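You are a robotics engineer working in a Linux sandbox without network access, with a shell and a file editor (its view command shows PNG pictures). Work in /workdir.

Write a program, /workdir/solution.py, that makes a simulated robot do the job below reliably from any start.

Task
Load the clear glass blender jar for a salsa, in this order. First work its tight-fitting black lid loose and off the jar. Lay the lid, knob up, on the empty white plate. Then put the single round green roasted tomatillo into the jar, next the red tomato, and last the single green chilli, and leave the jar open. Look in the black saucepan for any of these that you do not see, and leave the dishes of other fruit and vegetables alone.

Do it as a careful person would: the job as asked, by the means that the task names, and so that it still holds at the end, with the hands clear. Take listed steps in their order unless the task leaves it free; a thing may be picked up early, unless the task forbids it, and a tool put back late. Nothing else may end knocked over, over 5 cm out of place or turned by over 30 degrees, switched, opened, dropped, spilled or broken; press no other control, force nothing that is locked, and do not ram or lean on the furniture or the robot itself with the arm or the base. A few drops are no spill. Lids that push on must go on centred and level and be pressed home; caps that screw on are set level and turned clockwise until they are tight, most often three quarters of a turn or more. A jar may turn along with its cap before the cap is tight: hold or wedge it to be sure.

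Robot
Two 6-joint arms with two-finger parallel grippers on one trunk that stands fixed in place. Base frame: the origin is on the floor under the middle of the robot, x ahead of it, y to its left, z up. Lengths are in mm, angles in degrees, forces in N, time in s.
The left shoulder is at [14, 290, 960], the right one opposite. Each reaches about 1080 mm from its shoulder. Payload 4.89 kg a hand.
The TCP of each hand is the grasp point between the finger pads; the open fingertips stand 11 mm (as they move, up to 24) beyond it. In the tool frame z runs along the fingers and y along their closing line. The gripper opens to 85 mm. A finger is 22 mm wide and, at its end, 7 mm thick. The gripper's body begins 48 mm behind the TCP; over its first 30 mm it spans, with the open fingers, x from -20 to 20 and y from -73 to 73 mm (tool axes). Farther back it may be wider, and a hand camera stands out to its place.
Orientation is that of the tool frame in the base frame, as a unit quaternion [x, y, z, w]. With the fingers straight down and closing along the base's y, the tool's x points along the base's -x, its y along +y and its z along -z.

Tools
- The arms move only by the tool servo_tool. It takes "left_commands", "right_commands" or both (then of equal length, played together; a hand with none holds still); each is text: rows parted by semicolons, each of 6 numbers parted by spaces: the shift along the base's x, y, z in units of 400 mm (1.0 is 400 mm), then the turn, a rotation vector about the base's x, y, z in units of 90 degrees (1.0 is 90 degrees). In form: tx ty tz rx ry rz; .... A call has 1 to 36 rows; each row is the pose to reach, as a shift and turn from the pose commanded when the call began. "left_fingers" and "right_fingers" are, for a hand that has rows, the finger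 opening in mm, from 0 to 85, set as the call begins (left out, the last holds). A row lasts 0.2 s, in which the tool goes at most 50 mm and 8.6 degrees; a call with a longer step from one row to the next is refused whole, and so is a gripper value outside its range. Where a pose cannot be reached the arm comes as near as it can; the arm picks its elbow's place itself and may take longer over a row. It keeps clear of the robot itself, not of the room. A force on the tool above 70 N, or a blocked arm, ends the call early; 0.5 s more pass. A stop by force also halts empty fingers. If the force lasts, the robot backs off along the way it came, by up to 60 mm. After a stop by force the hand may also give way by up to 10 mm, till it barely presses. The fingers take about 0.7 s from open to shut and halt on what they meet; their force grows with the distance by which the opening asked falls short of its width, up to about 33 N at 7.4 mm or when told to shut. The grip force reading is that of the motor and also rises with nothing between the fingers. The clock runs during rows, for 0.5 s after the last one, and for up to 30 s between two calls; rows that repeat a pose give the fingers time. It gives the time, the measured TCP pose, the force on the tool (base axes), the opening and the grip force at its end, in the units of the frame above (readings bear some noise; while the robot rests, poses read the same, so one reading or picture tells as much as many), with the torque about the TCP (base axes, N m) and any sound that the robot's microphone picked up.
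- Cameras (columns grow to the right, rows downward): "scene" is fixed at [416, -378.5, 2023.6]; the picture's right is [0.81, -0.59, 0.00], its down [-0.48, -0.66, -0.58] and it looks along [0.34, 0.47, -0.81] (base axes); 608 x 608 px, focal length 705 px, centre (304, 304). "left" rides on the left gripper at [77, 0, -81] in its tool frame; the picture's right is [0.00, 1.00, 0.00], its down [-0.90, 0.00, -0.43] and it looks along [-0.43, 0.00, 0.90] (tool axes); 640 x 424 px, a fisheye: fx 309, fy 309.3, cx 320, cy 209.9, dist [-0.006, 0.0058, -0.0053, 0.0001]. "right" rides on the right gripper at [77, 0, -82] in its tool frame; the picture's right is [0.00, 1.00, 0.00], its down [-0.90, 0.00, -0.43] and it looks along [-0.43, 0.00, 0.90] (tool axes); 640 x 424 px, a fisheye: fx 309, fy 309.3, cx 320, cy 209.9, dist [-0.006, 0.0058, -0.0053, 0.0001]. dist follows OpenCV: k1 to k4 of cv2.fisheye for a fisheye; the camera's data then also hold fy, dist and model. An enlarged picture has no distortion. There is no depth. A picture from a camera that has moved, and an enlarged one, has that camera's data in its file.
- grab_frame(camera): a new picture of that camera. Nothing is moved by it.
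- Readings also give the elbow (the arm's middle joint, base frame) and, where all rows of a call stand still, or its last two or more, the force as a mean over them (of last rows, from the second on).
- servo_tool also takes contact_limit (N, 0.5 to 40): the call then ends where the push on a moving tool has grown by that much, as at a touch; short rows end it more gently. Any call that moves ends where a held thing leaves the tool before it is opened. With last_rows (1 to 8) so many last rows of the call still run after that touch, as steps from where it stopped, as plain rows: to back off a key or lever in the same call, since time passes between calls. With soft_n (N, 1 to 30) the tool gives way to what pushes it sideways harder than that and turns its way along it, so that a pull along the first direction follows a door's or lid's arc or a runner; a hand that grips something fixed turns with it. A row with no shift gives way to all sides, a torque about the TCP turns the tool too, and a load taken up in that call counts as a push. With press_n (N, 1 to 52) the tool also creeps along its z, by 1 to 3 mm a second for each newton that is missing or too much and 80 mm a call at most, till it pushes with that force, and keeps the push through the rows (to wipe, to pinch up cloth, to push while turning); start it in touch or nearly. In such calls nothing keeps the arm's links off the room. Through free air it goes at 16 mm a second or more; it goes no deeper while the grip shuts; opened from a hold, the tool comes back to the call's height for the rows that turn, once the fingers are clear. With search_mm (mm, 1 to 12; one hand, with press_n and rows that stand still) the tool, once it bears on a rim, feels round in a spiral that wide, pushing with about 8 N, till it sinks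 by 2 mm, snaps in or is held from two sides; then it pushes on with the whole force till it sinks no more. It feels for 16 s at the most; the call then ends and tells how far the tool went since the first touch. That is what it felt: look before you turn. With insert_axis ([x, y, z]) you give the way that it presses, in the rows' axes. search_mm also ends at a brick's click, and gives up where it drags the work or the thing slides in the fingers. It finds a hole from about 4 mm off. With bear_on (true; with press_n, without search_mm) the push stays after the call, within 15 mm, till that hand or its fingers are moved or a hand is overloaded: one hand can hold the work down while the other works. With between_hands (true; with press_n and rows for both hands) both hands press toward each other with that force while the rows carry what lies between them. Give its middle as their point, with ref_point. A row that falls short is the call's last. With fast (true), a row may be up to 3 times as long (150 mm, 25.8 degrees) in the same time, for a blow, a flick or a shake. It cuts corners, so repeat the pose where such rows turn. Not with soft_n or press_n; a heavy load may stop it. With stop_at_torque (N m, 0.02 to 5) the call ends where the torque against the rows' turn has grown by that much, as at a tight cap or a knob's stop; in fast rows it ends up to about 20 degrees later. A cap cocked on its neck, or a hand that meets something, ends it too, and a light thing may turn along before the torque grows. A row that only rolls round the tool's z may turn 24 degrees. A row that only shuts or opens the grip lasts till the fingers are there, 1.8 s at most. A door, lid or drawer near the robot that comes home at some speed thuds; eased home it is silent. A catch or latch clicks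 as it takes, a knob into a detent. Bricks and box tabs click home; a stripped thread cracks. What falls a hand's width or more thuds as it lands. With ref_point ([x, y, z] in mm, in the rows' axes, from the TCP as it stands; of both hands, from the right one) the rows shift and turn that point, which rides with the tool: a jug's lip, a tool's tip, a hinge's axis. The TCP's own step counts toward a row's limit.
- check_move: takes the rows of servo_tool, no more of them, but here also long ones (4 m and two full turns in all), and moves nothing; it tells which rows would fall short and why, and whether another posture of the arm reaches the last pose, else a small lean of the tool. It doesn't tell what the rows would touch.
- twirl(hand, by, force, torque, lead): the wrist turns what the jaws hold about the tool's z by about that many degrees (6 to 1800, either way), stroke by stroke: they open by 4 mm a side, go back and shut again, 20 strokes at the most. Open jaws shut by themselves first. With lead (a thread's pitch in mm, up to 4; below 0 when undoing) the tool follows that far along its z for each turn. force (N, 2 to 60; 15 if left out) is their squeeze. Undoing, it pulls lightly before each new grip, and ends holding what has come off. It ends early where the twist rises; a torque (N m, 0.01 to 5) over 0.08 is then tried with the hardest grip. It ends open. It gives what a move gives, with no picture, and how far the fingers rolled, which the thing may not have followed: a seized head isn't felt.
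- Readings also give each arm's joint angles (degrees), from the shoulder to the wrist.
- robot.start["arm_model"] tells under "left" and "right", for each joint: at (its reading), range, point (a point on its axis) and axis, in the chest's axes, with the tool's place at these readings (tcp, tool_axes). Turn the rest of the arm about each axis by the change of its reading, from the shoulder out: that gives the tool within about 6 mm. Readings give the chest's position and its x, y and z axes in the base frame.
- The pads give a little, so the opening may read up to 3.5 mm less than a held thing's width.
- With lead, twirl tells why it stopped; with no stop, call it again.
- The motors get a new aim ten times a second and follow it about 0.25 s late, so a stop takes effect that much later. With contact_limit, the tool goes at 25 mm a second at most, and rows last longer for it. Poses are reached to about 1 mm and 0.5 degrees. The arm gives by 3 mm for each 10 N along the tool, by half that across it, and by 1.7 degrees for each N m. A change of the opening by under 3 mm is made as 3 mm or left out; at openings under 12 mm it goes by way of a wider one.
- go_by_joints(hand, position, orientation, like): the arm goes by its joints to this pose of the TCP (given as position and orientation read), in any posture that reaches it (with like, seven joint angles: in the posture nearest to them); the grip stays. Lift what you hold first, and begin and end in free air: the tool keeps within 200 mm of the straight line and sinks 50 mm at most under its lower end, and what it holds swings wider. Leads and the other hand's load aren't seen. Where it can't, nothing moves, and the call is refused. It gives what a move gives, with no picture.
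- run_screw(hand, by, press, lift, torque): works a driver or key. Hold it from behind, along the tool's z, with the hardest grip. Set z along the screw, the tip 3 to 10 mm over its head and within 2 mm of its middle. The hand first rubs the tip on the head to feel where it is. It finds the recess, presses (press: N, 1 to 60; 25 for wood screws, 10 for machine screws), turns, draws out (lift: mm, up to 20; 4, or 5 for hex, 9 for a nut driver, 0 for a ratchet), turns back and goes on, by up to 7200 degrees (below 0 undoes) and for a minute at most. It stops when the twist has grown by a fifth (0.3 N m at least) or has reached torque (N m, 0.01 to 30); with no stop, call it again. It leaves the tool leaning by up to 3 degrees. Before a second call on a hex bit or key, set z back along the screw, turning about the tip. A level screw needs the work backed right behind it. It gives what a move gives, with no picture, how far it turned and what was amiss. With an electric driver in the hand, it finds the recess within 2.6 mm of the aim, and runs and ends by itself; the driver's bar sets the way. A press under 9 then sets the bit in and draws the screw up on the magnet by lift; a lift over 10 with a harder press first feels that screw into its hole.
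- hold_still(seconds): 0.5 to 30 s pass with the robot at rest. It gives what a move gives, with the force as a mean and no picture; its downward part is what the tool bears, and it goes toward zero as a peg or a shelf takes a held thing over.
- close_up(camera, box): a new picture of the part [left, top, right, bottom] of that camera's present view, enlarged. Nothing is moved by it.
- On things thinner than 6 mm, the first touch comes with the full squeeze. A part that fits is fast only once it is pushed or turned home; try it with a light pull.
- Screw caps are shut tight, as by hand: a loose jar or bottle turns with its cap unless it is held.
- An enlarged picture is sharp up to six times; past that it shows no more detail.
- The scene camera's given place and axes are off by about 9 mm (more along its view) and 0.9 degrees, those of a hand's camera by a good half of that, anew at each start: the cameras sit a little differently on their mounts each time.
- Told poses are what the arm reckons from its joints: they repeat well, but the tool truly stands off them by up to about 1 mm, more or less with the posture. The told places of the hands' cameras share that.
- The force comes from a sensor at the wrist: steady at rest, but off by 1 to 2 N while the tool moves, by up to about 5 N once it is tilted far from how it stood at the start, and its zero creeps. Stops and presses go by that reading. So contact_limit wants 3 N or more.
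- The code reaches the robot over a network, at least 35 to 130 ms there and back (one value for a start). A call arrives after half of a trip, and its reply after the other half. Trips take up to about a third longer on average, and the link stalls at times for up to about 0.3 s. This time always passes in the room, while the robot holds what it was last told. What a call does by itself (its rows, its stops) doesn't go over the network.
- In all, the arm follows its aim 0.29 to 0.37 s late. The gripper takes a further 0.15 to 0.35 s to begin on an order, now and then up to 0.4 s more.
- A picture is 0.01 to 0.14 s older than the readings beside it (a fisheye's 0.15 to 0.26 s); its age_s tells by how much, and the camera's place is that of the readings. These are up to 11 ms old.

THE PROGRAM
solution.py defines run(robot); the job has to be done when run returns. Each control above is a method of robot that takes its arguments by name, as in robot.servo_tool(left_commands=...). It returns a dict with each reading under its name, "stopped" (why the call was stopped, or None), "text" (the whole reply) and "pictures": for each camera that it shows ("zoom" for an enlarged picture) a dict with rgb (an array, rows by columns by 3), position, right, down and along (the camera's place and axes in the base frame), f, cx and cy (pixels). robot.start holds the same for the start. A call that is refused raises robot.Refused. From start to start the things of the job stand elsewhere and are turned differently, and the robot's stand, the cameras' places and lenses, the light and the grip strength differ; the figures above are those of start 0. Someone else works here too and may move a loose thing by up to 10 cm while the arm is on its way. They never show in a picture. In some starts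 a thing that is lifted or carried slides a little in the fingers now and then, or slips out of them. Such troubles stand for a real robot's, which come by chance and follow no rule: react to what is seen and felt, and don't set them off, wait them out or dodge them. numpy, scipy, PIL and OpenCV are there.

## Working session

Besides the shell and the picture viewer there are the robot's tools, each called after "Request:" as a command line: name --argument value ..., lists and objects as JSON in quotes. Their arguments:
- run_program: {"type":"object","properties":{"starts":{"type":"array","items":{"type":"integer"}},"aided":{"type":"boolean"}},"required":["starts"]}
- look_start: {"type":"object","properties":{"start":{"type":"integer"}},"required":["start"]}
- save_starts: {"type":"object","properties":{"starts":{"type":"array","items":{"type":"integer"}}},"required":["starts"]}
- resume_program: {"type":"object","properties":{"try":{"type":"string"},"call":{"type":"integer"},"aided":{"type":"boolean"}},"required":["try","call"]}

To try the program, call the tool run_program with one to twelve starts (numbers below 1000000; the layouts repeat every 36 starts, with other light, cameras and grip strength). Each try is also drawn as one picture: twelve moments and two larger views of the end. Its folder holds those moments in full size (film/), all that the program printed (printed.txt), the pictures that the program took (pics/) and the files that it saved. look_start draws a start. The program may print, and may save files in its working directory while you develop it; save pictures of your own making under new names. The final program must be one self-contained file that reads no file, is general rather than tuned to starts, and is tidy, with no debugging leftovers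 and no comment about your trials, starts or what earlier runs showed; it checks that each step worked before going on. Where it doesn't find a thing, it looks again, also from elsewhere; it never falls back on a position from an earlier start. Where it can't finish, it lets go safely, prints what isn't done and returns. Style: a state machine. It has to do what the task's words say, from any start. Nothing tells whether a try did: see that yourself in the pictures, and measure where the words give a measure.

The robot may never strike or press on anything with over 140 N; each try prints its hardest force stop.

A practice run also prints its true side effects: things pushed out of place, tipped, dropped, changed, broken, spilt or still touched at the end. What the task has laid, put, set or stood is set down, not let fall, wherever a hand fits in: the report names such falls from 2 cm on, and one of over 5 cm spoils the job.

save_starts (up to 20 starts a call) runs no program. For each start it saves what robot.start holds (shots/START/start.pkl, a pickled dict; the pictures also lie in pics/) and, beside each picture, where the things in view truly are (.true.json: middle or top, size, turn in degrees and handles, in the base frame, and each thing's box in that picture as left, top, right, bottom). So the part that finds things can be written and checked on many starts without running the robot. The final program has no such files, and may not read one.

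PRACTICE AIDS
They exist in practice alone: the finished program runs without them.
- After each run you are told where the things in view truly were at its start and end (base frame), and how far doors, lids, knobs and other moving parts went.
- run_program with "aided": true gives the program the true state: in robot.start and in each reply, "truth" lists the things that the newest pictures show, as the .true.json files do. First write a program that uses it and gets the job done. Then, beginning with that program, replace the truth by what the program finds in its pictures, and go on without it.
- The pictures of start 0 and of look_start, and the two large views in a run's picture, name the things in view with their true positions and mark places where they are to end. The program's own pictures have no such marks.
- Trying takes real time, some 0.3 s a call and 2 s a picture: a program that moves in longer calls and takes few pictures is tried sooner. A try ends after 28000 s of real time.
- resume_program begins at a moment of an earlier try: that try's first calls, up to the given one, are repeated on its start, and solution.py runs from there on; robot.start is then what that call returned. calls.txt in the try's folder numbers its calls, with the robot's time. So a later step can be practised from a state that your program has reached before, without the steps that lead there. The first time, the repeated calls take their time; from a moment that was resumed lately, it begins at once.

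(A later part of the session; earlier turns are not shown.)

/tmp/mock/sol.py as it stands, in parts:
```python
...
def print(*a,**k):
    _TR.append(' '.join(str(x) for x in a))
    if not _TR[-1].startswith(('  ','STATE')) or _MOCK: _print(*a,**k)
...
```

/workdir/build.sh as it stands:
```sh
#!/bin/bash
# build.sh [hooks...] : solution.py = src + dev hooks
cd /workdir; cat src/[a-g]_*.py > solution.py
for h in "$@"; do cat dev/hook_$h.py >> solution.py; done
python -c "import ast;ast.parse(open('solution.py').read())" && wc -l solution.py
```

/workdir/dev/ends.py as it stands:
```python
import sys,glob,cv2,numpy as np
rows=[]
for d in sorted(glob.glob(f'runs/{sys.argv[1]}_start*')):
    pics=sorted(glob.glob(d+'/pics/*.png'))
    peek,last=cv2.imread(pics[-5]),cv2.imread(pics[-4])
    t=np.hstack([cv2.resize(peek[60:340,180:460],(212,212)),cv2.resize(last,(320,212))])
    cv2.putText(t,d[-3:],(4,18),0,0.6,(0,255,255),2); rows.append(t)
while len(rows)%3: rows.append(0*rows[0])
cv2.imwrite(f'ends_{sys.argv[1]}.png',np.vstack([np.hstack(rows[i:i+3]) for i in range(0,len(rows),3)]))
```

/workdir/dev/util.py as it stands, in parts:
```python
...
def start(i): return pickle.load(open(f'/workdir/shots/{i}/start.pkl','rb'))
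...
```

```bash
cd /workdir && cp -r src src_bak_076 && cp solution.py final_076.py && md5sum solution.py && python dev/ends.py 073
```

```text
a3d2553857a60220048a3c0de26625c1  solution.py
```

Request:
run_program --starts '[413,449,445,447,451,456,458,459,460,461,463,465]'

```text
start 413: the program ran to its end; ended at 360 s after 253 calls; force stops 0; side effects: none; picture: runs/076_start413/film.png
truly, at the start (base frame, mm): blender jar middle [771.0, 191.0, 1017.0], turned 50.0 degrees; blender lid middle [755.0, 173.0, 1150.0], turned 50.0 degrees; enamel plate middle [764.0, 623.0, 911.0], turned -152.0 degrees; roasted tomatillo middle [889.0, -285.0, 964.0], turned -93.0 degrees; plum tomato middle [851.0, -205.0, 972.0], turned -95.0 degrees; jalapeno chilli middle [1061.0, 190.0, 911.0], turned 3.0 degrees
truly, at the end (base frame, mm): blender jar middle [767.0, 189.0, 1017.0], turned 50.0 degrees; blender lid middle [765.0, 624.0, 927.0], turned -177.0 degrees; enamel plate middle [764.0, 623.0, 911.0], turned -152.0 degrees; roasted tomatillo middle [771.0, 157.0, 937.0], turned 163.0 degrees; plum tomato middle [743.0, 185.0, 953.0], turned -119.0 degrees; jalapeno chilli middle [742.0, 205.0, 983.0], turned 25.0 degrees; saucepan middle [903.0, -308.0, 1005.0], turned -52.0 degrees
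truly, parts that move: blender rotor turns from 0 (shut) to 360 (open) degrees: -0 at the start, -8.8 to 3.9 on the way, -8.8 at the end; pot drawer slides from 0 (shut) to 350 (open) mm: 0 at the start, 0 to 0 on the way, 0 at the end; pan drawer slides from 0 (shut) to 350 (open) mm: 0 at the start, 0 to 0 on the way, 0 at the end; oven knob turns from 0 (shut) to 240 (open) degrees: 0 at the start, 0 to 0 on the way, 0 at the end; oven light button slides from 0 (shut) to 4 (open) mm: -0 at the start, -0 to -0 on the way, -0 at the end; front left burner knob turns from 0 (shut) to 160 (open) degrees: 0 at the start, 0 to 0 on the way, 0 at the end; back left burner knob turns from 0 (shut) to 160 (open) degrees: 0 at the start, 0 to 0 on the way, 0 at the end; centre burner knob turns from 0 (shut) to 160 (open) degrees: 0 at the start, 0 to 0 on the way, 0 at the end
The jar is loaded and open.

start 449: the program ran to its end; ended at 289 s after 197 calls; force stops 0; side effects: none; picture: runs/076_start449/film.png
truly, at the start (base frame, mm): blender jar middle [771.0, 191.0, 1017.0], turned 50.0 degrees; blender lid middle [755.0, 173.0, 1150.0], turned 50.0 degrees; enamel plate middle [764.0, 623.0, 911.0], turned -152.0 degrees; roasted tomatillo middle [889.0, -285.0, 964.0], turned -93.0 degrees; plum tomato middle [851.0, -205.0, 972.0], turned -95.0 degrees; jalapeno chilli middle [1061.0, 190.0, 911.0], turned 3.0 degrees
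truly, at the end (base frame, mm): blender jar middle [822.0, 225.0, 1017.0], turned 40.0 degrees; blender lid middle [764.0, 624.0, 927.0], turned -177.0 degrees; enamel plate middle [764.0, 623.0, 911.0], turned -152.0 degrees; roasted tomatillo middle [825.0, 219.0, 935.0], turned -153.0 degrees; plum tomato middle [803.0, 188.0, 948.0], turned 172.0 degrees; jalapeno chilli middle [800.0, 245.0, 959.0], turned 87.0 degrees; saucepan middle [903.0, -308.0, 1005.0], turned -52.0 degrees
truly, parts that move: blender rotor turns from 0 (shut) to 360 (open) degrees: -0 at the start, -6.3 to 0.1 on the way, -6.3 at the end; pot drawer slides from 0 (shut) to 350 (open) mm: 0 at the start, 0 to 0 on the way, 0 at the end; oven knob turns from 0 (shut) to 240 (open) degrees: 0 at the start, 0 to 0 on the way, 0 at the end; pan drawer slides from 0 (shut) to 350 (open) mm: 0 at the start, 0 to 0 on the way, 0 at the end; oven light button slides from 0 (shut) to 4 (open) mm: -0 at the start, -0 to -0 on the way, -0 at the end; front left burner knob turns from 0 (shut) to 160 (open) degrees: 0 at the start, 0 to 0 on the way, 0 at the end; back left burner knob turns from 0 (shut) to 160 (open) degrees: 0 at the start, 0 to 0 on the way, 0 at the end; centre burner knob turns from 0 (shut) to 160 (open) degrees: 0 at the start, 0 to 0 on the way, 0 at the end
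The jar is loaded and open.

start 445: the program ran to its end; ended at 295 s after 197 calls; force stops 0; side effects: none; picture: runs/076_start445/film.png
truly, at the start (base frame, mm): blender jar middle [881.0, 102.0, 1017.0], turned 40.0 degrees; blender lid middle [863.0, 87.0, 1150.0], turned 40.0 degrees; enamel plate middle [746.0, 662.0, 911.0], turned 178.0 degrees; roasted tomatillo middle [889.0, -284.0, 964.0], turned -93.0 degrees; plum tomato middle [851.0, -205.0, 972.0], turned -95.0 degrees; jalapeno chilli middle [919.0, 596.0, 911.0], turned 126.0 degrees
truly, at the end (base frame, mm): blender jar middle [875.0, 96.0, 1017.0], turned 38.0 degrees; blender lid middle [745.0, 662.0, 927.0], turned 150.0 degrees; enamel plate middle [746.0, 662.0, 911.0], turned 178.0 degrees; roasted tomatillo middle [855.0, 106.0, 936.0], turned -29.0 degrees; plum tomato middle [863.0, 60.0, 952.0], turned 177.0 degrees; jalapeno chilli middle [871.0, 96.0, 957.0], turned 159.0 degrees; saucepan middle [903.0, -308.0, 1005.0], turned -52.0 degrees
truly, parts that move: blender rotor turns from 0 (shut) to 360 (open) degrees: -0 at the start, -7.4 to -0 on the way, -7.4 at the end; pot drawer slides from 0 (shut) to 350 (open) mm: 0 at the start, 0 to 0 on the way, 0 at the end; oven knob turns from 0 (shut) to 240 (open) degrees: 0 at the start, 0 to 0 on the way, 0 at the end; pan drawer slides from 0 (shut) to 350 (open) mm: 0 at the start, 0 to 0 on the way, 0 at the end; oven light button slides from 0 (shut) to 4 (open) mm: -0 at the start, -0 to -0 on the way, -0 at the end; front left burner knob turns from 0 (shut) to 160 (open) degrees: 0 at the start, 0 to 0 on the way, 0 at the end; back left burner knob turns from 0 (shut) to 160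 (open) degrees: 0 at the start, 0 to 0 on the way, 0 at the end; centre burner knob turns from 0 (shut) to 160 (open) degrees: 0 at the start, 0 to 0 on the way, 0 at the end
The jar is loaded and open.

start 447: the program ran to its end; ended at 263 s after 189 calls; force stops 0; side effects: none; picture: runs/076_start447/film.png
truly, at the start (base frame, mm): blender jar middle [774.0, 42.0, 1017.0], turned 97.0 degrees; blender lid middle [777.0, 18.0, 1150.0], turned 97.0 degrees; enamel plate middle [879.0, 575.0, 911.0], turned 75.0 degrees; roasted tomatillo middle [889.0, -334.0, 964.0], turned -93.0 degrees; plum tomato middle [851.0, -255.0, 972.0], turned -95.0 degrees; jalapeno chilli middle [841.0, 338.0, 911.0], turned -110.0 degrees
truly, at the end (base frame, mm): blender jar middle [776.0, 44.0, 1017.0], turned 97.0 degrees; blender lid middle [876.0, 578.0, 927.0], turned -176.0 degrees; enamel plate middle [879.0, 575.0, 911.0], turned 74.0 degrees; roasted tomatillo middle [781.0, -5.0, 935.0], turned 38.0 degrees; plum tomato middle [791.0, 38.0, 949.0], turned 139.0 degrees; jalapeno chilli middle [794.0, -9.0, 961.0], turned -142.0 degrees
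truly, parts that move: blender rotor turns from 0 (shut) to 360 (open) degrees: -0 at the start, -7.9 to -0 on the way, -6.9 at the end; oven knob turns from 0 (shut) to 240 (open) degrees: 0 at the start, 0 to 0 on the way, 0 at the end; pot drawer slides from 0 (shut) to 350 (open) mm: 0 at the start, 0 to 0 on the way, 0 at the end; oven light button slides from 0 (shut) to 4 (open) mm: -0 at the start, -0 to -0 on the way, -0 at the end; pan drawer slides from 0 (shut) to 350 (open) mm: 0 at the start, 0 to 0 on the way, 0 at the end; front left burner knob turns from 0 (shut) to 160 (open) degrees: 0 at the start, 0 to 0 on the way, 0 at the end; back left burner knob turns from 0 (shut) to 160 (open) degrees: 0 at the start, 0 to 0 on the way, 0 at the end; centre burner knob turns from 0 (shut) to 160 (open) degrees: 0 at the start, 0 to 0 on the way, 0 at the end
The jar is loaded and open.

start 451: the program ran to its end; ended at 275 s after 195 calls; force stops 0; side effects: none; picture: runs/076_start451/film.png
truly, at the start (base frame, mm): blender jar middle [732.0, 26.0, 1017.0], turned 72.0 degrees; blender lid middle [725.0, 3.0, 1150.0], turned 72.0 degrees; enamel plate middle [776.0, 580.0, 911.0], turned -173.0 degrees; roasted tomatillo middle [839.0, -335.0, 964.0], turned -93.0 degrees; plum tomato middle [801.0, -255.0, 972.0], turned -95.0 degrees; jalapeno chilli middle [894.0, 94.0, 911.0], turned 166.0 degrees
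truly, at the end (base frame, mm): blender jar middle [739.0, 31.0, 1017.0], turned 82.0 degrees; blender lid middle [777.0, 579.0, 927.0], turned 160.0 degrees; enamel plate middle [776.0, 580.0, 911.0], turned -173.0 degrees; roasted tomatillo middle [717.0, -12.0, 939.0], turned 176.0 degrees; plum tomato middle [758.0, 4.0, 948.0], turned -98.0 degrees; jalapeno chilli middle [722.0, 24.0, 938.0], turned -131.0 degrees; saucepan middle [853.0, -358.0, 1005.0], turned -52.0 degrees
truly, parts that move: blender rotor turns from 0 (shut) to 360 (open) degrees: -0 at the start, -1.6 to 0.1 on the way, -0 at the end; oven knob turns from 0 (shut) to 240 (open) degrees: 0 at the start, 0 to 0 on the way, 0 at the end; pot drawer slides from 0 (shut) to 350 (open) mm: 0 at the start, 0 to 0 on the way, 0 at the end; oven light button slides from 0 (shut) to 4 (open) mm: -0 at the start, -0 to -0 on the way, -0 at the end; pan drawer slides from 0 (shut) to 350 (open) mm: 0 at the start, 0 to 0 on the way, 0 at the end; front left burner knob turns from 0 (shut) to 160 (open) degrees: 0 at the start, 0 to 0 on the way, 0 at the end; back left burner knob turns from 0 (shut) to 160 (open) degrees: 0 at the start, 0 to 0 on the way, 0 at the end; centre burner knob turns from 0 (shut) to 160 (open) degrees: 0 at the start, 0 to 0 on the way, 0 at the end
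The jar is loaded and open.

start 456: the program ran to its end; ended at 263 s after 197 calls; force stops 0; side effects: none; picture: runs/076_start456/film.png
truly, at the start (base frame, mm): blender jar middle [896.0, 54.0, 1017.0], turned 47.0 degrees; blender lid middle [880.0, 37.0, 1150.0], turned 47.0 degrees; enamel plate middle [782.0, 593.0, 911.0], turned -9.0 degrees; roasted tomatillo middle [889.0, -285.0, 964.0], turned -93.0 degrees; plum tomato middle [851.0, -205.0, 972.0], turned -95.0 degrees; jalapeno chilli middle [740.0, 261.0, 911.0], turned -163.0 degrees
truly, at the end (base frame, mm): blender jar middle [895.0, 54.0, 1017.0], turned 48.0 degrees; blender lid middle [779.0, 592.0, 927.0], turned 148.0 degrees; enamel plate middle [782.0, 593.0, 911.0], turned -9.0 degrees; roasted tomatillo middle [867.0, 58.0, 935.0], turned 10.0 degrees; plum tomato middle [889.0, 19.0, 952.0], turned -152.0 degrees; jalapeno chilli middle [888.0, 69.0, 951.0], turned 131.0 degrees; saucepan middle [903.0, -308.0, 1005.0], turned -52.0 degrees
truly, parts that move: blender rotor turns from 0 (shut) to 360 (open) degrees: -0 at the start, -1.6 to 0.2 on the way, -1.2 at the end; pot drawer slides from 0 (shut) to 350 (open) mm: 0 at the start, 0 to 0 on the way, 0 at the end; oven knob turns from 0 (shut) to 240 (open) degrees: 0 at the start, 0 to 0 on the way, 0 at the end; oven light button slides from 0 (shut) to 4 (open) mm: -0 at the start, -0 to -0 on the way, -0 at the end; pan drawer slides from 0 (shut) to 350 (open) mm: 0 at the start, 0 to 0 on the way, 0 at the end; front left burner knob turns from 0 (shut) to 160 (open) degrees: 0 at the start, 0 to 0 on the way, 0 at the end; back left burner knob turns from 0 (shut) to 160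 (open) degrees: 0 at the start, 0 to 0 on the way, 0 at the end; centre burner knob turns from 0 (shut) to 160 (open) degrees: 0 at the start, 0 to 0 on the way, 0 at the end
The jar is loaded and open.

start 458: the program ran to its end; ended at 284 s after 191 calls; force stops 0; side effects: none; picture: runs/076_start458/film.png
truly, at the start (base frame, mm): blender jar middle [961.0, 144.0, 1017.0], turned 55.0 degrees; blender lid middle [947.0, 125.0, 1150.0], turned 55.0 degrees; enamel plate middle [865.0, 643.0, 911.0], turned 0.0 degrees; roasted tomatillo middle [939.0, -285.0, 964.0], turned -93.0 degrees; plum tomato middle [901.0, -205.0, 972.0], turned -95.0 degrees; jalapeno chilli middle [1034.0, 487.0, 911.0], turned -83.0 degrees
truly, at the end (base frame, mm): blender jar middle [954.0, 145.0, 1017.0], turned 59.0 degrees; blender lid middle [866.0, 644.0, 927.0], turned 158.0 degrees; enamel plate middle [865.0, 643.0, 911.0], turned 0.0 degrees; roasted tomatillo middle [928.0, 101.0, 937.0], turned 114.0 degrees; plum tomato middle [960.0, 136.0, 948.0], turned -56.0 degrees; jalapeno chilli middle [907.0, 121.0, 948.0], turned 103.0 degrees
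truly, parts that move: hood fan switch slides from 0 (shut) to 35 (open) mm: 0 at the start, 0 to 0 on the way, 0 at the end; blender rotor turns from 0 (shut) to 360 (open) degrees: -0 at the start, -0 to 3.1 on the way, 3.1 at the end; pot drawer slides from 0 (shut) to 350 (open) mm: 0 at the start, 0 to 0 on the way, 0 at the end; oven knob turns from 0 (shut) to 240 (open) degrees: 0 at the start, 0 to 0 on the way, 0 at the end; pan drawer slides from 0 (shut) to 350 (open) mm: 0 at the start, 0 to 0 on the way, 0 at the end; oven light button slides from 0 (shut) to 4 (open) mm: -0 at the start, -0 to -0 on the way, -0 at the end; front left burner knob turns from 0 (shut) to 160 (open) degrees: 0 at the start, 0 to 0 on the way, 0 at the end; back left burner knob turns from 0 (shut) to 160 (open) degrees: 0 at the start, 0 to 0 on the way, 0 at the end
The jar is loaded and open.

start 459: the program ran to its end; ended at 351 s after 256 calls; force stops 0; side effects: none; picture: runs/076_start459/film.png
truly, at the start (base frame, mm): blender jar middle [792.0, 121.0, 1017.0], turned 103.0 degrees; blender lid middle [797.0, 98.0, 1150.0], turned 103.0 degrees; enamel plate middle [768.0, 465.0, 911.0], turned 164.0 degrees; roasted tomatillo middle [889.0, -485.0, 964.0], turned -93.0 degrees; plum tomato middle [850.0, -405.0, 972.0], turned -95.0 degrees; jalapeno chilli middle [964.0, 8.0, 911.0], turned 140.0 degrees
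truly, at the end (base frame, mm): blender jar middle [793.0, 133.0, 1017.0], turned 114.0 degrees; blender lid middle [771.0, 462.0, 927.0], turned 149.0 degrees; enamel plate middle [768.0, 465.0, 911.0], turned 164.0 degrees; roasted tomatillo middle [782.0, 106.0, 935.0], turned 53.0 degrees; plum tomato middle [824.0, 114.0, 949.0], turned 97.0 degrees; jalapeno chilli middle [798.0, 99.0, 966.0], turned 60.0 degrees
truly, parts that move: blender rotor turns from 0 (shut) to 360 (open) degrees: -0 at the start, -12.1 to -0 on the way, -12.1 at the end; pot drawer slides from 0 (shut) to 350 (open) mm: 0 at the start, 0 to 0 on the way, 0 at the end; pan drawer slides from 0 (shut) to 350 (open) mm: 0 at the start, 0 to 0 on the way, 0 at the end; oven light button slides from 0 (shut) to 4 (open) mm: -0 at the start, -0 to -0 on the way, -0 at the end; oven knob turns from 0 (shut) to 240 (open) degrees: 0 at the start, 0 to 0 on the way, 0 at the end; front left burner knob turns from 0 (shut) to 160 (open) degrees: 0 at the start, 0 to 0 on the way, 0 at the end; back left burner knob turns from 0 (shut) to 160 (open) degrees: 0 at the start, 0 to 0 on the way, 0 at the end; centre burner knob turns from 0 (shut) to 160 (open) degrees: 0 at the start, 0 to 0 on the way, 0 at the end
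The jar is loaded and open.

start 460: the program ran to its end; ended at 286 s after 192 calls; force stops 0; side effects: none; picture: runs/076_start460/film.png
truly, at the start (base frame, mm): blender jar middle [881.0, -34.0, 1017.0], turned 54.0 degrees; blender lid middle [867.0, -53.0, 1150.0], turned 54.0 degrees; enamel plate middle [697.0, 401.0, 911.0], turned -166.0 degrees; roasted tomatillo middle [839.0, -435.0, 964.0], turned -93.0 degrees; plum tomato middle [800.0, -355.0, 972.0], turned -95.0 degrees; jalapeno chilli middle [961.0, 202.0, 911.0], turned 141.0 degrees
truly, at the end (base frame, mm): blender jar middle [885.0, -43.0, 1017.0], turned 50.0 degrees; blender lid middle [698.0, 399.0, 927.0], turned -113.0 degrees; enamel plate middle [697.0, 400.0, 911.0], turned -166.0 degrees; roasted tomatillo middle [843.0, -69.0, 938.0], turned -142.0 degrees; plum tomato middle [892.0, -69.0, 951.0], turned -112.0 degrees; jalapeno chilli middle [859.0, -69.0, 961.0], turned 77.0 degrees
truly, parts that move: blender rotor turns from 0 (shut) to 360 (open) degrees: -0 at the start, -1.6 to -0 on the way, -1.6 at the end; pot drawer slides from 0 (shut) to 350 (open) mm: 0 at the start, 0 to 0 on the way, 0 at the end; oven knob turns from 0 (shut) to 240 (open) degrees: 0 at the start, 0 to 0 on the way, 0 at the end; pan drawer slides from 0 (shut) to 350 (open) mm: 0 at the start, 0 to 0 on the way, 0 at the end; front left burner knob turns from 0 (shut) to 160 (open) degrees: 0 at the start, 0 to 0 on the way, 0 at the end; back left burner knob turns from 0 (shut) to 160 (open) degrees: 0 at the start, 0 to 0 on the way, 0 at the end; centre burner knob turns from 0 (shut) to 160 (open) degrees: 0 at the start, 0 to 0 on the way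, 0 at the end; hood fan switch slides from 0 (shut) to 35 (open) mm: 0 at the start, 0 to 0 on the way, 0 at the end
The jar is loaded and open.

start 461: the program ran to its end; ended at 242 s after 167 calls; force stops 0; side effects: none; picture: runs/076_start461/film.png
truly, at the start (base frame, mm): blender jar middle [780.0, -39.0, 1017.0], turned 133.0 degrees; blender lid middle [797.0, -56.0, 1150.0], turned 133.0 degrees; enamel plate middle [802.0, 386.0, 911.0], turned 56.0 degrees; roasted tomatillo middle [889.0, -385.0, 964.0], turned -93.0 degrees; plum tomato middle [851.0, -305.0, 972.0], turned -95.0 degrees; jalapeno chilli middle [995.0, -4.0, 911.0], turned 138.0 degrees
truly, at the end (base frame, mm): blender jar middle [781.0, -39.0, 1017.0], turned 133.0 degrees; blender lid middle [803.0, 386.0, 927.0], turned 143.0 degrees; enamel plate middle [802.0, 386.0, 911.0], turned 56.0 degrees; roasted tomatillo middle [778.0, -61.0, 937.0], turned -18.0 degrees; plum tomato middle [820.0, -57.0, 949.0], turned -86.0 degrees; jalapeno chilli middle [780.0, -29.0, 946.0], turned -151.0 degrees
truly, parts that move: blender rotor turns from 0 (shut) to 360 (open) degrees: -0 at the start, -5.5 to 0.1 on the way, -4.8 at the end; pot drawer slides from 0 (shut) to 350 (open) mm: 0 at the start, 0 to 0 on the way, 0 at the end; oven knob turns from 0 (shut) to 240 (open) degrees: 0 at the start, 0 to 0 on the way, 0 at the end; oven light button slides from 0 (shut) to 4 (open) mm: -0 at the start, -0 to -0 on the way, -0 at the end; pan drawer slides from 0 (shut) to 350 (open) mm: 0 at the start, 0 to 0 on the way, 0 at the end; front left burner knob turns from 0 (shut) to 160 (open) degrees: 0 at the start, 0 to 0 on the way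, 0 at the end; back left burner knob turns from 0 (shut) to 160 (open) degrees: 0 at the start, 0 to 0 on the way, 0 at the end; centre burner knob turns from 0 (shut) to 160 (open) degrees: 0 at the start, 0 to 0 on the way, 0 at the end
The jar is loaded and open.

start 463: the program ran to its end; ended at 224 s after 164 calls; force stops 0; side effects: none; picture: runs/076_start463/film.png
truly, at the start (base frame, mm): blender jar middle [883.0, 79.0, 1017.0], turned 161.0 degrees; blender lid middle [906.0, 72.0, 1150.0], turned 161.0 degrees; enamel plate middle [819.0, 494.0, 911.0], turned -74.0 degrees; roasted tomatillo middle [889.0, -285.0, 964.0], turned -93.0 degrees; plum tomato middle [851.0, -205.0, 972.0], turned -95.0 degrees; jalapeno chilli middle [913.0, 260.0, 911.0], turned 26.0 degrees
truly, at the end (base frame, mm): blender jar middle [884.0, 80.0, 1017.0], turned 162.0 degrees; blender lid middle [818.0, 492.0, 927.0], turned 151.0 degrees; enamel plate middle [819.0, 494.0, 911.0], turned -74.0 degrees; roasted tomatillo middle [928.0, 58.0, 937.0], turned 48.0 degrees; plum tomato middle [890.0, 84.0, 949.0], turned -114.0 degrees; jalapeno chilli middle [912.0, 44.0, 954.0], turned 3.0 degrees; saucepan middle [903.0, -308.0, 1005.0], turned -52.0 degrees
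truly, parts that move: blender rotor turns from 0 (shut) to 360 (open) degrees: -0 at the start, -0 to 10 on the way, 10 at the end; pot drawer slides from 0 (shut) to 350 (open) mm: 0 at the start, 0 to 0 on the way, 0 at the end; oven knob turns from 0 (shut) to 240 (open) degrees: 0 at the start, 0 to 0 on the way, 0 at the end; oven light button slides from 0 (shut) to 4 (open) mm: -0 at the start, -0 to -0 on the way, -0 at the end; pan drawer slides from 0 (shut) to 350 (open) mm: 0 at the start, 0 to 0 on the way, 0 at the end; front left burner knob turns from 0 (shut) to 160 (open) degrees: 0 at the start, 0 to 0 on the way, 0 at the end; back left burner knob turns from 0 (shut) to 160 (open) degrees: 0 at the start, 0 to 0 on the way, 0 at the end; centre burner knob turns from 0 (shut) to 160 (open) degrees: 0 at the start, 0 to 0 on the way, 0 at the end
The jar is loaded and open.

start 465: the program ran to its end; ended at 236 s after 159 calls; force stops 0; side effects: plum tomato broken; picture: runs/076_start465/film.png
truly, at the start (base frame, mm): blender jar middle [855.0, 73.0, 1017.0], turned 142.0 degrees; blender lid middle [874.0, 59.0, 1150.0], turned 142.0 degrees; enamel plate middle [856.0, 715.0, 911.0], turned -31.0 degrees; roasted tomatillo middle [939.0, -285.0, 964.0], turned -93.0 degrees; plum tomato middle [901.0, -205.0, 972.0], turned -95.0 degrees; jalapeno chilli middle [1000.0, 293.0, 911.0], turned -18.0 degrees
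truly, at the end (base frame, mm): blender jar middle [855.0, 74.0, 1017.0], turned 143.0 degrees; blender lid middle [856.0, 714.0, 927.0], turned -177.0 degrees; enamel plate middle [856.0, 715.0, 911.0], turned -31.0 degrees; roasted tomatillo middle [860.0, 39.0, 935.0], turned -29.0 degrees; plum tomato middle [896.0, 69.0, 945.0], turned -56.0 degrees; jalapeno chilli middle [846.0, 86.0, 958.0], turned 136.0 degrees
truly, parts that move: blender rotor turns from 0 (shut) to 360 (open) degrees: -0 at the start, -0.9 to -0 on the way, -0.1 at the end; pot drawer slides from 0 (shut) to 350 (open) mm: 0 at the start, 0 to 0 on the way, 0 at the end; oven knob turns from 0 (shut) to 240 (open) degrees: 0 at the start, 0 to 0 on the way, 0 at the end; oven light button slides from 0 (shut) to 4 (open) mm: -0 at the start, -0 to -0 on the way, -0 at the end; pan drawer slides from 0 (shut) to 350 (open) mm: 0 at the start, 0 to 0 on the way, 0 at the end; front left burner knob turns from 0 (shut) to 160 (open) degrees: 0 at the start, 0 to 0 on the way, 0 at the end; back left burner knob turns from 0 (shut) to 160 (open) degrees: 0 at the start, 0 to 0 on the way, 0 at the end; centre burner knob turns from 0 (shut) to 160 (open) degrees: 0 at the start, 0 to 0 on the way, 0 at the end
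The jar is loaded and open.
```

```bash
cd /workdir && md5sum solution.py final_076.py && python dev/ends.py 076; ls ends_*.png; sed -n 70,160p runs/076_start465/calls.txt | paste - - - -; ls runs/076_start465/pics
```

```text
a3d2553857a60220048a3c0de26625c1  solution.py
a3d2553857a60220048a3c0de26625c1  final_076.py
ends_063.png
ends_068.png
ends_071.png
ends_073.png
ends_076.png
70 97.5 s grab_frame	71 98.6 s check_move	72 102.2 s servo_tool	73 102.7 s check_move
74 106.3 s servo_tool	75 106.4 s grab_frame	76 106.6 s check_move	77 111.2 s servo_tool
78 112.8 s servo_tool	79 114.9 s servo_tool	80 115.0 s check_move	81 116.8 s servo_tool
82 117.8 s check_move	83 121.5 s servo_tool	84 121.6 s grab_frame	85 121.8 s grab_frame
86 122.2 s check_move	87 125.0 s servo_tool	88 126.4 s servo_tool	89 126.5 s check_move
90 128.1 s servo_tool	91 128.5 s check_move	92 133.8 s servo_tool	93 134.1 s check_move
94 139.3 s servo_tool	95 139.4 s grab_frame	96 140.5 s check_move	97 145.7 s servo_tool
98 146.2 s check_move	99 150.2 s servo_tool	100 150.3 s grab_frame	101 150.5 s check_move
102 155.1 s servo_tool	103 156.5 s servo_tool	104 159.1 s servo_tool	105 160.1 s servo_tool
106 162.4 s servo_tool	107 162.5 s check_move	108 164.3 s servo_tool	109 165.3 s check_move
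110 168.7 s servo_tool	111 168.8 s grab_frame	112 169.0 s grab_frame	113 169.3 s check_move
114 170.5 s servo_tool	115 170.6 s check_move	116 173.5 s servo_tool	117 174.9 s servo_tool
118 175.0 s check_move	119 176.6 s servo_tool	120 176.9 s check_move	121 181.5 s servo_tool
122 181.8 s check_move	123 187.0 s servo_tool	124 187.1 s grab_frame	125 188.8 s check_move
126 194.6 s servo_tool	127 194.7 s grab_frame	128 194.9 s check_move	129 196.0 s servo_tool
130 196.1 s check_move	131 200.2 s servo_tool	132 201.8 s servo_tool	133 203.8 s servo_tool
134 203.9 s check_move	135 205.7 s servo_tool	136 206.5 s check_move	137 209.9 s servo_tool
138 210.0 s grab_frame	139 210.2 s grab_frame	140 210.5 s check_move	141 214.3 s servo_tool
142 215.7 s servo_tool	143 215.8 s check_move	144 217.4 s servo_tool	145 217.9 s check_move
146 222.5 s servo_tool	147 222.6 s grab_frame	148 222.9 s check_move	149 227.8 s servo_tool
150 228.0 s check_move	151 230.3 s servo_tool	152 230.4 s grab_frame	153 230.6 s grab_frame
154 230.8 s check_move	155 233.2 s servo_tool	156 233.3 s check_move	157 235.5 s servo_tool
158 235.6 s grab_frame	159 235.7 s grab_frame		
000_left.json
000_left.png
000_right.json
000_right.png
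000_scene.json
000_scene.png
003_left.json
003_left.png
007_right.json
007_right.png
010_left.json
010_left.png
014_right.json
014_right.png
015_left.json
015_left.png
019_left.json
019_left.png
020_right.json
020_right.png
024_right.json
024_right.png
030_left.json
030_left.png
031_right.json
031_right.png
037_left.json
037_left.png
038_right.json
038_right.png
045_left.json
045_left.png
046_right.json
046_right.png
054_left.json
054_left.png
075_left.json
075_left.png
076_right.json
076_right.png
086_left.json
086_left.png
092_right.json
092_right.png
103_left.json
103_left.png
104_right.json
104_right.png
116_left.json
116_left.png
122_right.json
122_right.png
135_left.json
135_left.png
136_right.json
136_right.png
150_left.json
150_left.png
153_left.json
153_left.png
165_left.json
165_left.png
166_right.json
166_right.png
175_left.json
175_left.png
181_left.json
181_left.png
182_right.json
182_right.png
187_left.json
187_left.png
188_right.json
188_right.png
```

View /workdir/runs/076_start465/film.png

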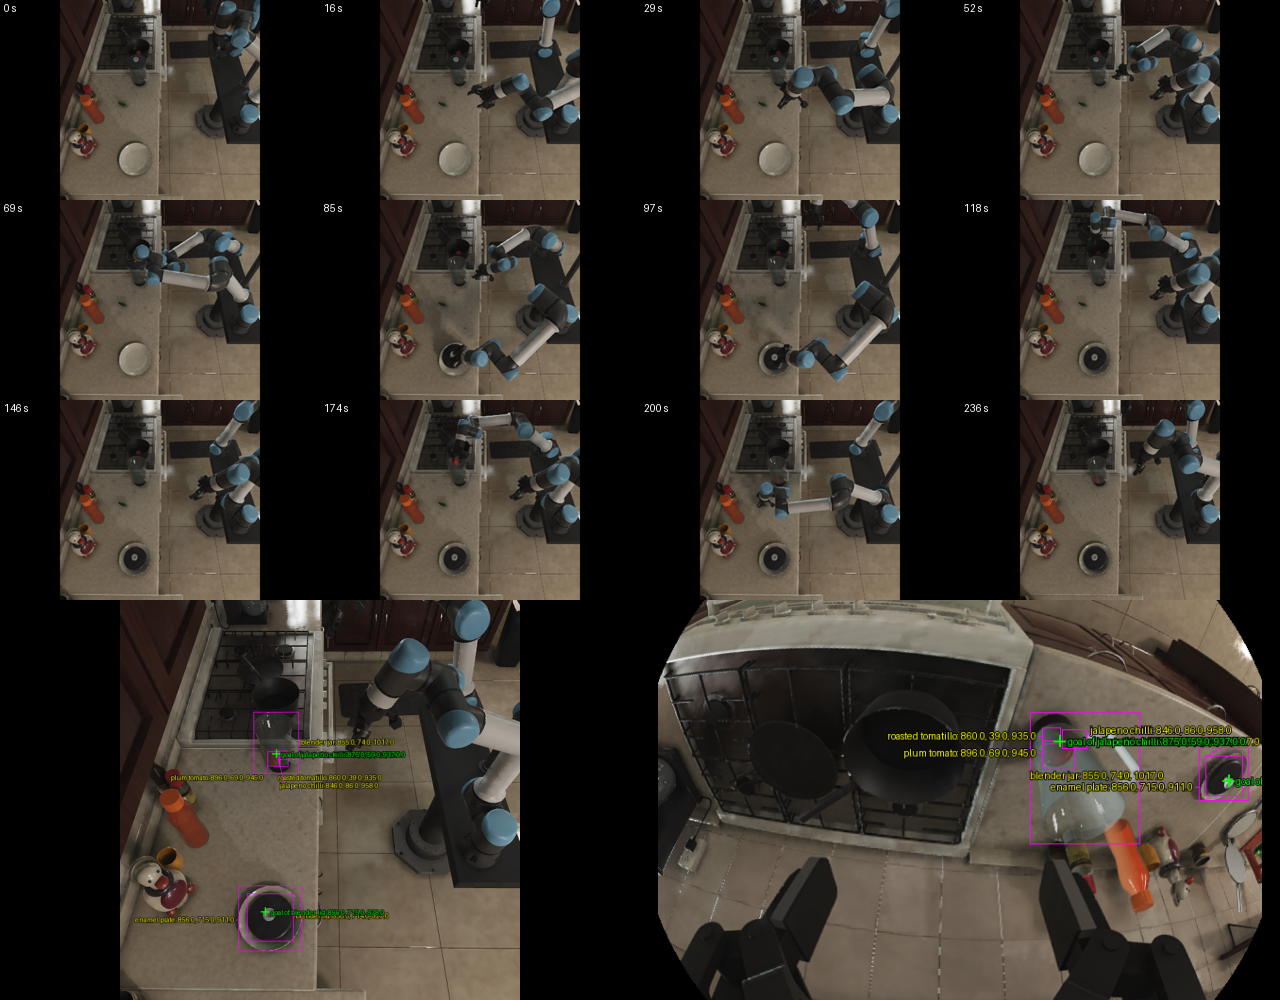

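```bash
cd /workdir && cat > solution.py <<'EOF'
def run(robot):
    print("\n".join(l for l in robot.start["text"].splitlines() if not l.startswith(("left", "chest"))))
    print(robot.start.get("stopped"))
EOF
cat dev/sq.py | head -40
```

```text
import pickle,glob,numpy as np,sys
name=sys.argv[1]
for d in sorted(sum((glob.glob('/workdir/runs/'+a) for a in sys.argv[2:]),[])):
    L=pickle.load(open(d+'/log.pkl','rb')); out=[]; t=0
    for i,e in enumerate(L):
        r=e['r']
        if e['name']=='servo_tool':
            for h in ('left','right'):
                if h+'_fingers' in e['kw'] and name in e['truth']:
                    c=np.array(e['truth'][name]['centre'])
                    if np.linalg.norm(c-r[h+'_position'])<30 and c[2]<1000: out.append('%.1f>%.1f/%.1f %.1fs%s'%(e['kw'][h+'_fingers'],r[h+'_opening'],r[h+'_grip_force'],r['clock']-t,'!' if r['stopped'] else ''))
        t=r.get('clock',t)
    print(d.split('/')[-1][:3],d.split('start')[-1],*out,sep=' | ')
```

Request:
resume_program --try "076_start465" --call 104

```text
start 465: the program ran to its end; ended at 159 s after 0 calls; force stops 0; side effects: plum tomato broken; plum tomato is still touched; picture: runs/077_start465/film.png
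truly, at the start (base frame, mm): blender jar middle [855.0, 73.0, 1017.0], turned 142.0 degrees; blender lid middle [874.0, 59.0, 1150.0], turned 142.0 degrees; enamel plate middle [856.0, 715.0, 911.0], turned -31.0 degrees; roasted tomatillo middle [939.0, -285.0, 964.0], turned -93.0 degrees; plum tomato middle [901.0, -205.0, 972.0], turned -95.0 degrees; jalapeno chilli middle [1000.0, 293.0, 911.0], turned -18.0 degrees
truly, at the end (base frame, mm): blender jar middle [855.0, 74.0, 1017.0], turned 143.0 degrees; blender lid middle [856.0, 714.0, 927.0], turned -177.0 degrees; enamel plate middle [856.0, 715.0, 911.0], turned -31.0 degrees; roasted tomatillo middle [860.0, 37.0, 936.0], turned -41.0 degrees; plum tomato middle [899.0, -204.0, 972.0], turned -93.0 degrees; jalapeno chilli middle [1000.0, 293.0, 911.0], turned -18.0 degrees; saucepan middle [953.0, -308.0, 1005.0], turned -52.0 degrees; oven knob middle [687.0, -165.0, 834.0], turned to 0.0 degrees (shut 0.0, open 240.0); blender rotor middle [874.0, 59.0, 928.0], turned to -0.0 degrees (shut 0.0, open 360.0); front left burner knob middle [686.0, -375.0, 836.0], turned to 0.0 degrees (shut 0.0, open 160.0); comal griddle middle [1032.0, -570.0, 959.0], turned -68.0 degrees; back left burner knob middle [686.0, -463.0, 836.0], turned to 0.0 degrees (shut 0.0, open 160.0); centre burner knob middle [686.0, -551.0, 836.0], turned to 0.0 degrees (shut 0.0, open 160.0)
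truly, parts that move: blender rotor turns from 0 (shut) to 360 (open) degrees: -0 at the start, -0 to -0 on the way, -0 at the end; pot drawer slides from 0 (shut) to 350 (open) mm: 0 at the start, 0 to 0 on the way, 0 at the end; oven knob turns from 0 (shut) to 240 (open) degrees: 0 at the start, 0 to 0 on the way, 0 at the end; pan drawer slides from 0 (shut) to 350 (open) mm: 0 at the start, 0 to 0 on the way, 0 at the end; front left burner knob turns from 0 (shut) to 160 (open) degrees: 0 at the start, 0 to 0 on the way, 0 at the end; back left burner knob turns from 0 (shut) to 160 (open) degrees: 0 at the start, 0 to 0 on the way, 0 at the end; centre burner knob turns from 0 (shut) to 160 (open) degrees: 0 at the start, 0 to 0 on the way, 0 at the end
clock: 159.1
right_position: [898.9, -204.9, 979.2]
right_orientation: [0.731, -0.681, 0.002, -0.044]
right_wrist_force: [-0.1, -0.7, 0.3]
right_mean force: [0.31, -0.32, 1.35]
right_wrist_torque: [0.07, -0.02, 0.01]
right_opening: 42.9
right_grip_force: 1.9
right_joint angles: [4.6, 54.2, 0.0, 35.1, 93.2, 86.7, -89.4]
right_elbow: [403.1, -386.0, 1209.0]
right joints allow a turn about the tool's z of: [260.0, -80.0]
stopped in row 1 (right hand): the held thing left the tool; the commanded pose is now the measured one
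stopped in row 1 (right hand): the held thing left the tool; the commanded pose is now the measured one
```

```bash
cd /workdir && ./build.sh && md5sum solution.py final_076.py && ls runs/*/log.pkl | wc -l && python dev/sq.py 'plum tomato' '0[3-7]*' 2>/dev/null | awk 'NF>2' > /tmp/sq.txt; wc -l /tmp/sq.txt; cut -c1-170 /tmp/sq.txt | tail -150
```

```text
2003 solution.py
a3d2553857a60220048a3c0de26625c1  solution.py
a3d2553857a60220048a3c0de26625c1  final_076.py
187
24 /tmp/sq.txt
030 | 144 | 50.0>49.9/0.0 1.3s | 41.3>44.0/13.2 1.4s
030 | 147 | 50.0>50.5/0.2 1.5s | 41.3>45.5/12.1 2.0s
030 | 150 | 50.0>50.5/0.2 1.6s | 41.3>46.8/14.5 2.1s
030 | 154 | 50.0>49.9/0.1 1.6s | 41.3>44.8/14.2 1.5s
030 | 155 | 50.0>50.4/0.1 1.3s | 41.3>45.2/9.5 2.0s
030 | 159 | 50.0>50.4/0.0 1.3s | 41.3>44.8/10.1 2.0s
030 | 161 | 50.0>50.3/0.1 1.5s | 41.3>44.1/13.8 1.9s
030 | 166 | 50.0>50.5/0.0 1.3s | 41.3>44.8/10.3 1.4s
030 | 171 | 50.0>50.0/0.0 1.3s | 41.3>44.8/13.5 2.0s
030 | 172 | 50.0>50.1/0.1 1.6s | 41.3>45.1/12.7 1.5s
030 | 173 | 50.0>50.4/0.2 1.3s | 41.3>44.0/10.7 2.0s
030 | 179 | 50.0>50.1/0.0 1.4s | 41.3>44.4/14.6 2.0s
031 | 155 | 50.0>50.4/0.0 1.3s | 41.3>44.4/8.7 2.0s
031 | 181 | 50.0>49.9/0.1 1.3s | 41.3>44.5/10.2 1.9s
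031 | 182 | 50.0>50.4/0.1 1.2s | 41.3>45.2/10.6 1.3s
031 | 184 | 50.0>50.3/0.1 1.5s | 41.3>44.9/10.9 2.1s
031 | 185 | 50.0>50.4/0.1 1.3s | 41.3>45.5/10.9 1.4s
031 | 187 | 50.0>50.0/0.1 1.3s | 41.3>43.9/12.4 2.1s
031 | 188 | 50.0>49.9/0.0 1.4s | 41.3>44.9/9.1 1.3s
031 | 189 | 50.0>50.4/0.1 1.4s | 41.3>45.5/10.8 1.3s
031 | 192 | 50.0>50.3/0.1 1.4s | 41.3>45.9/9.4 1.3s
031 | 193
031 | 194 | 50.0>50.4/0.0 1.3s | 41.3>44.4/8.2 1.3s
031 | 196 | 50.0>50.4/0.3 1.3s | 41.3>44.7/9.9 2.0s
```

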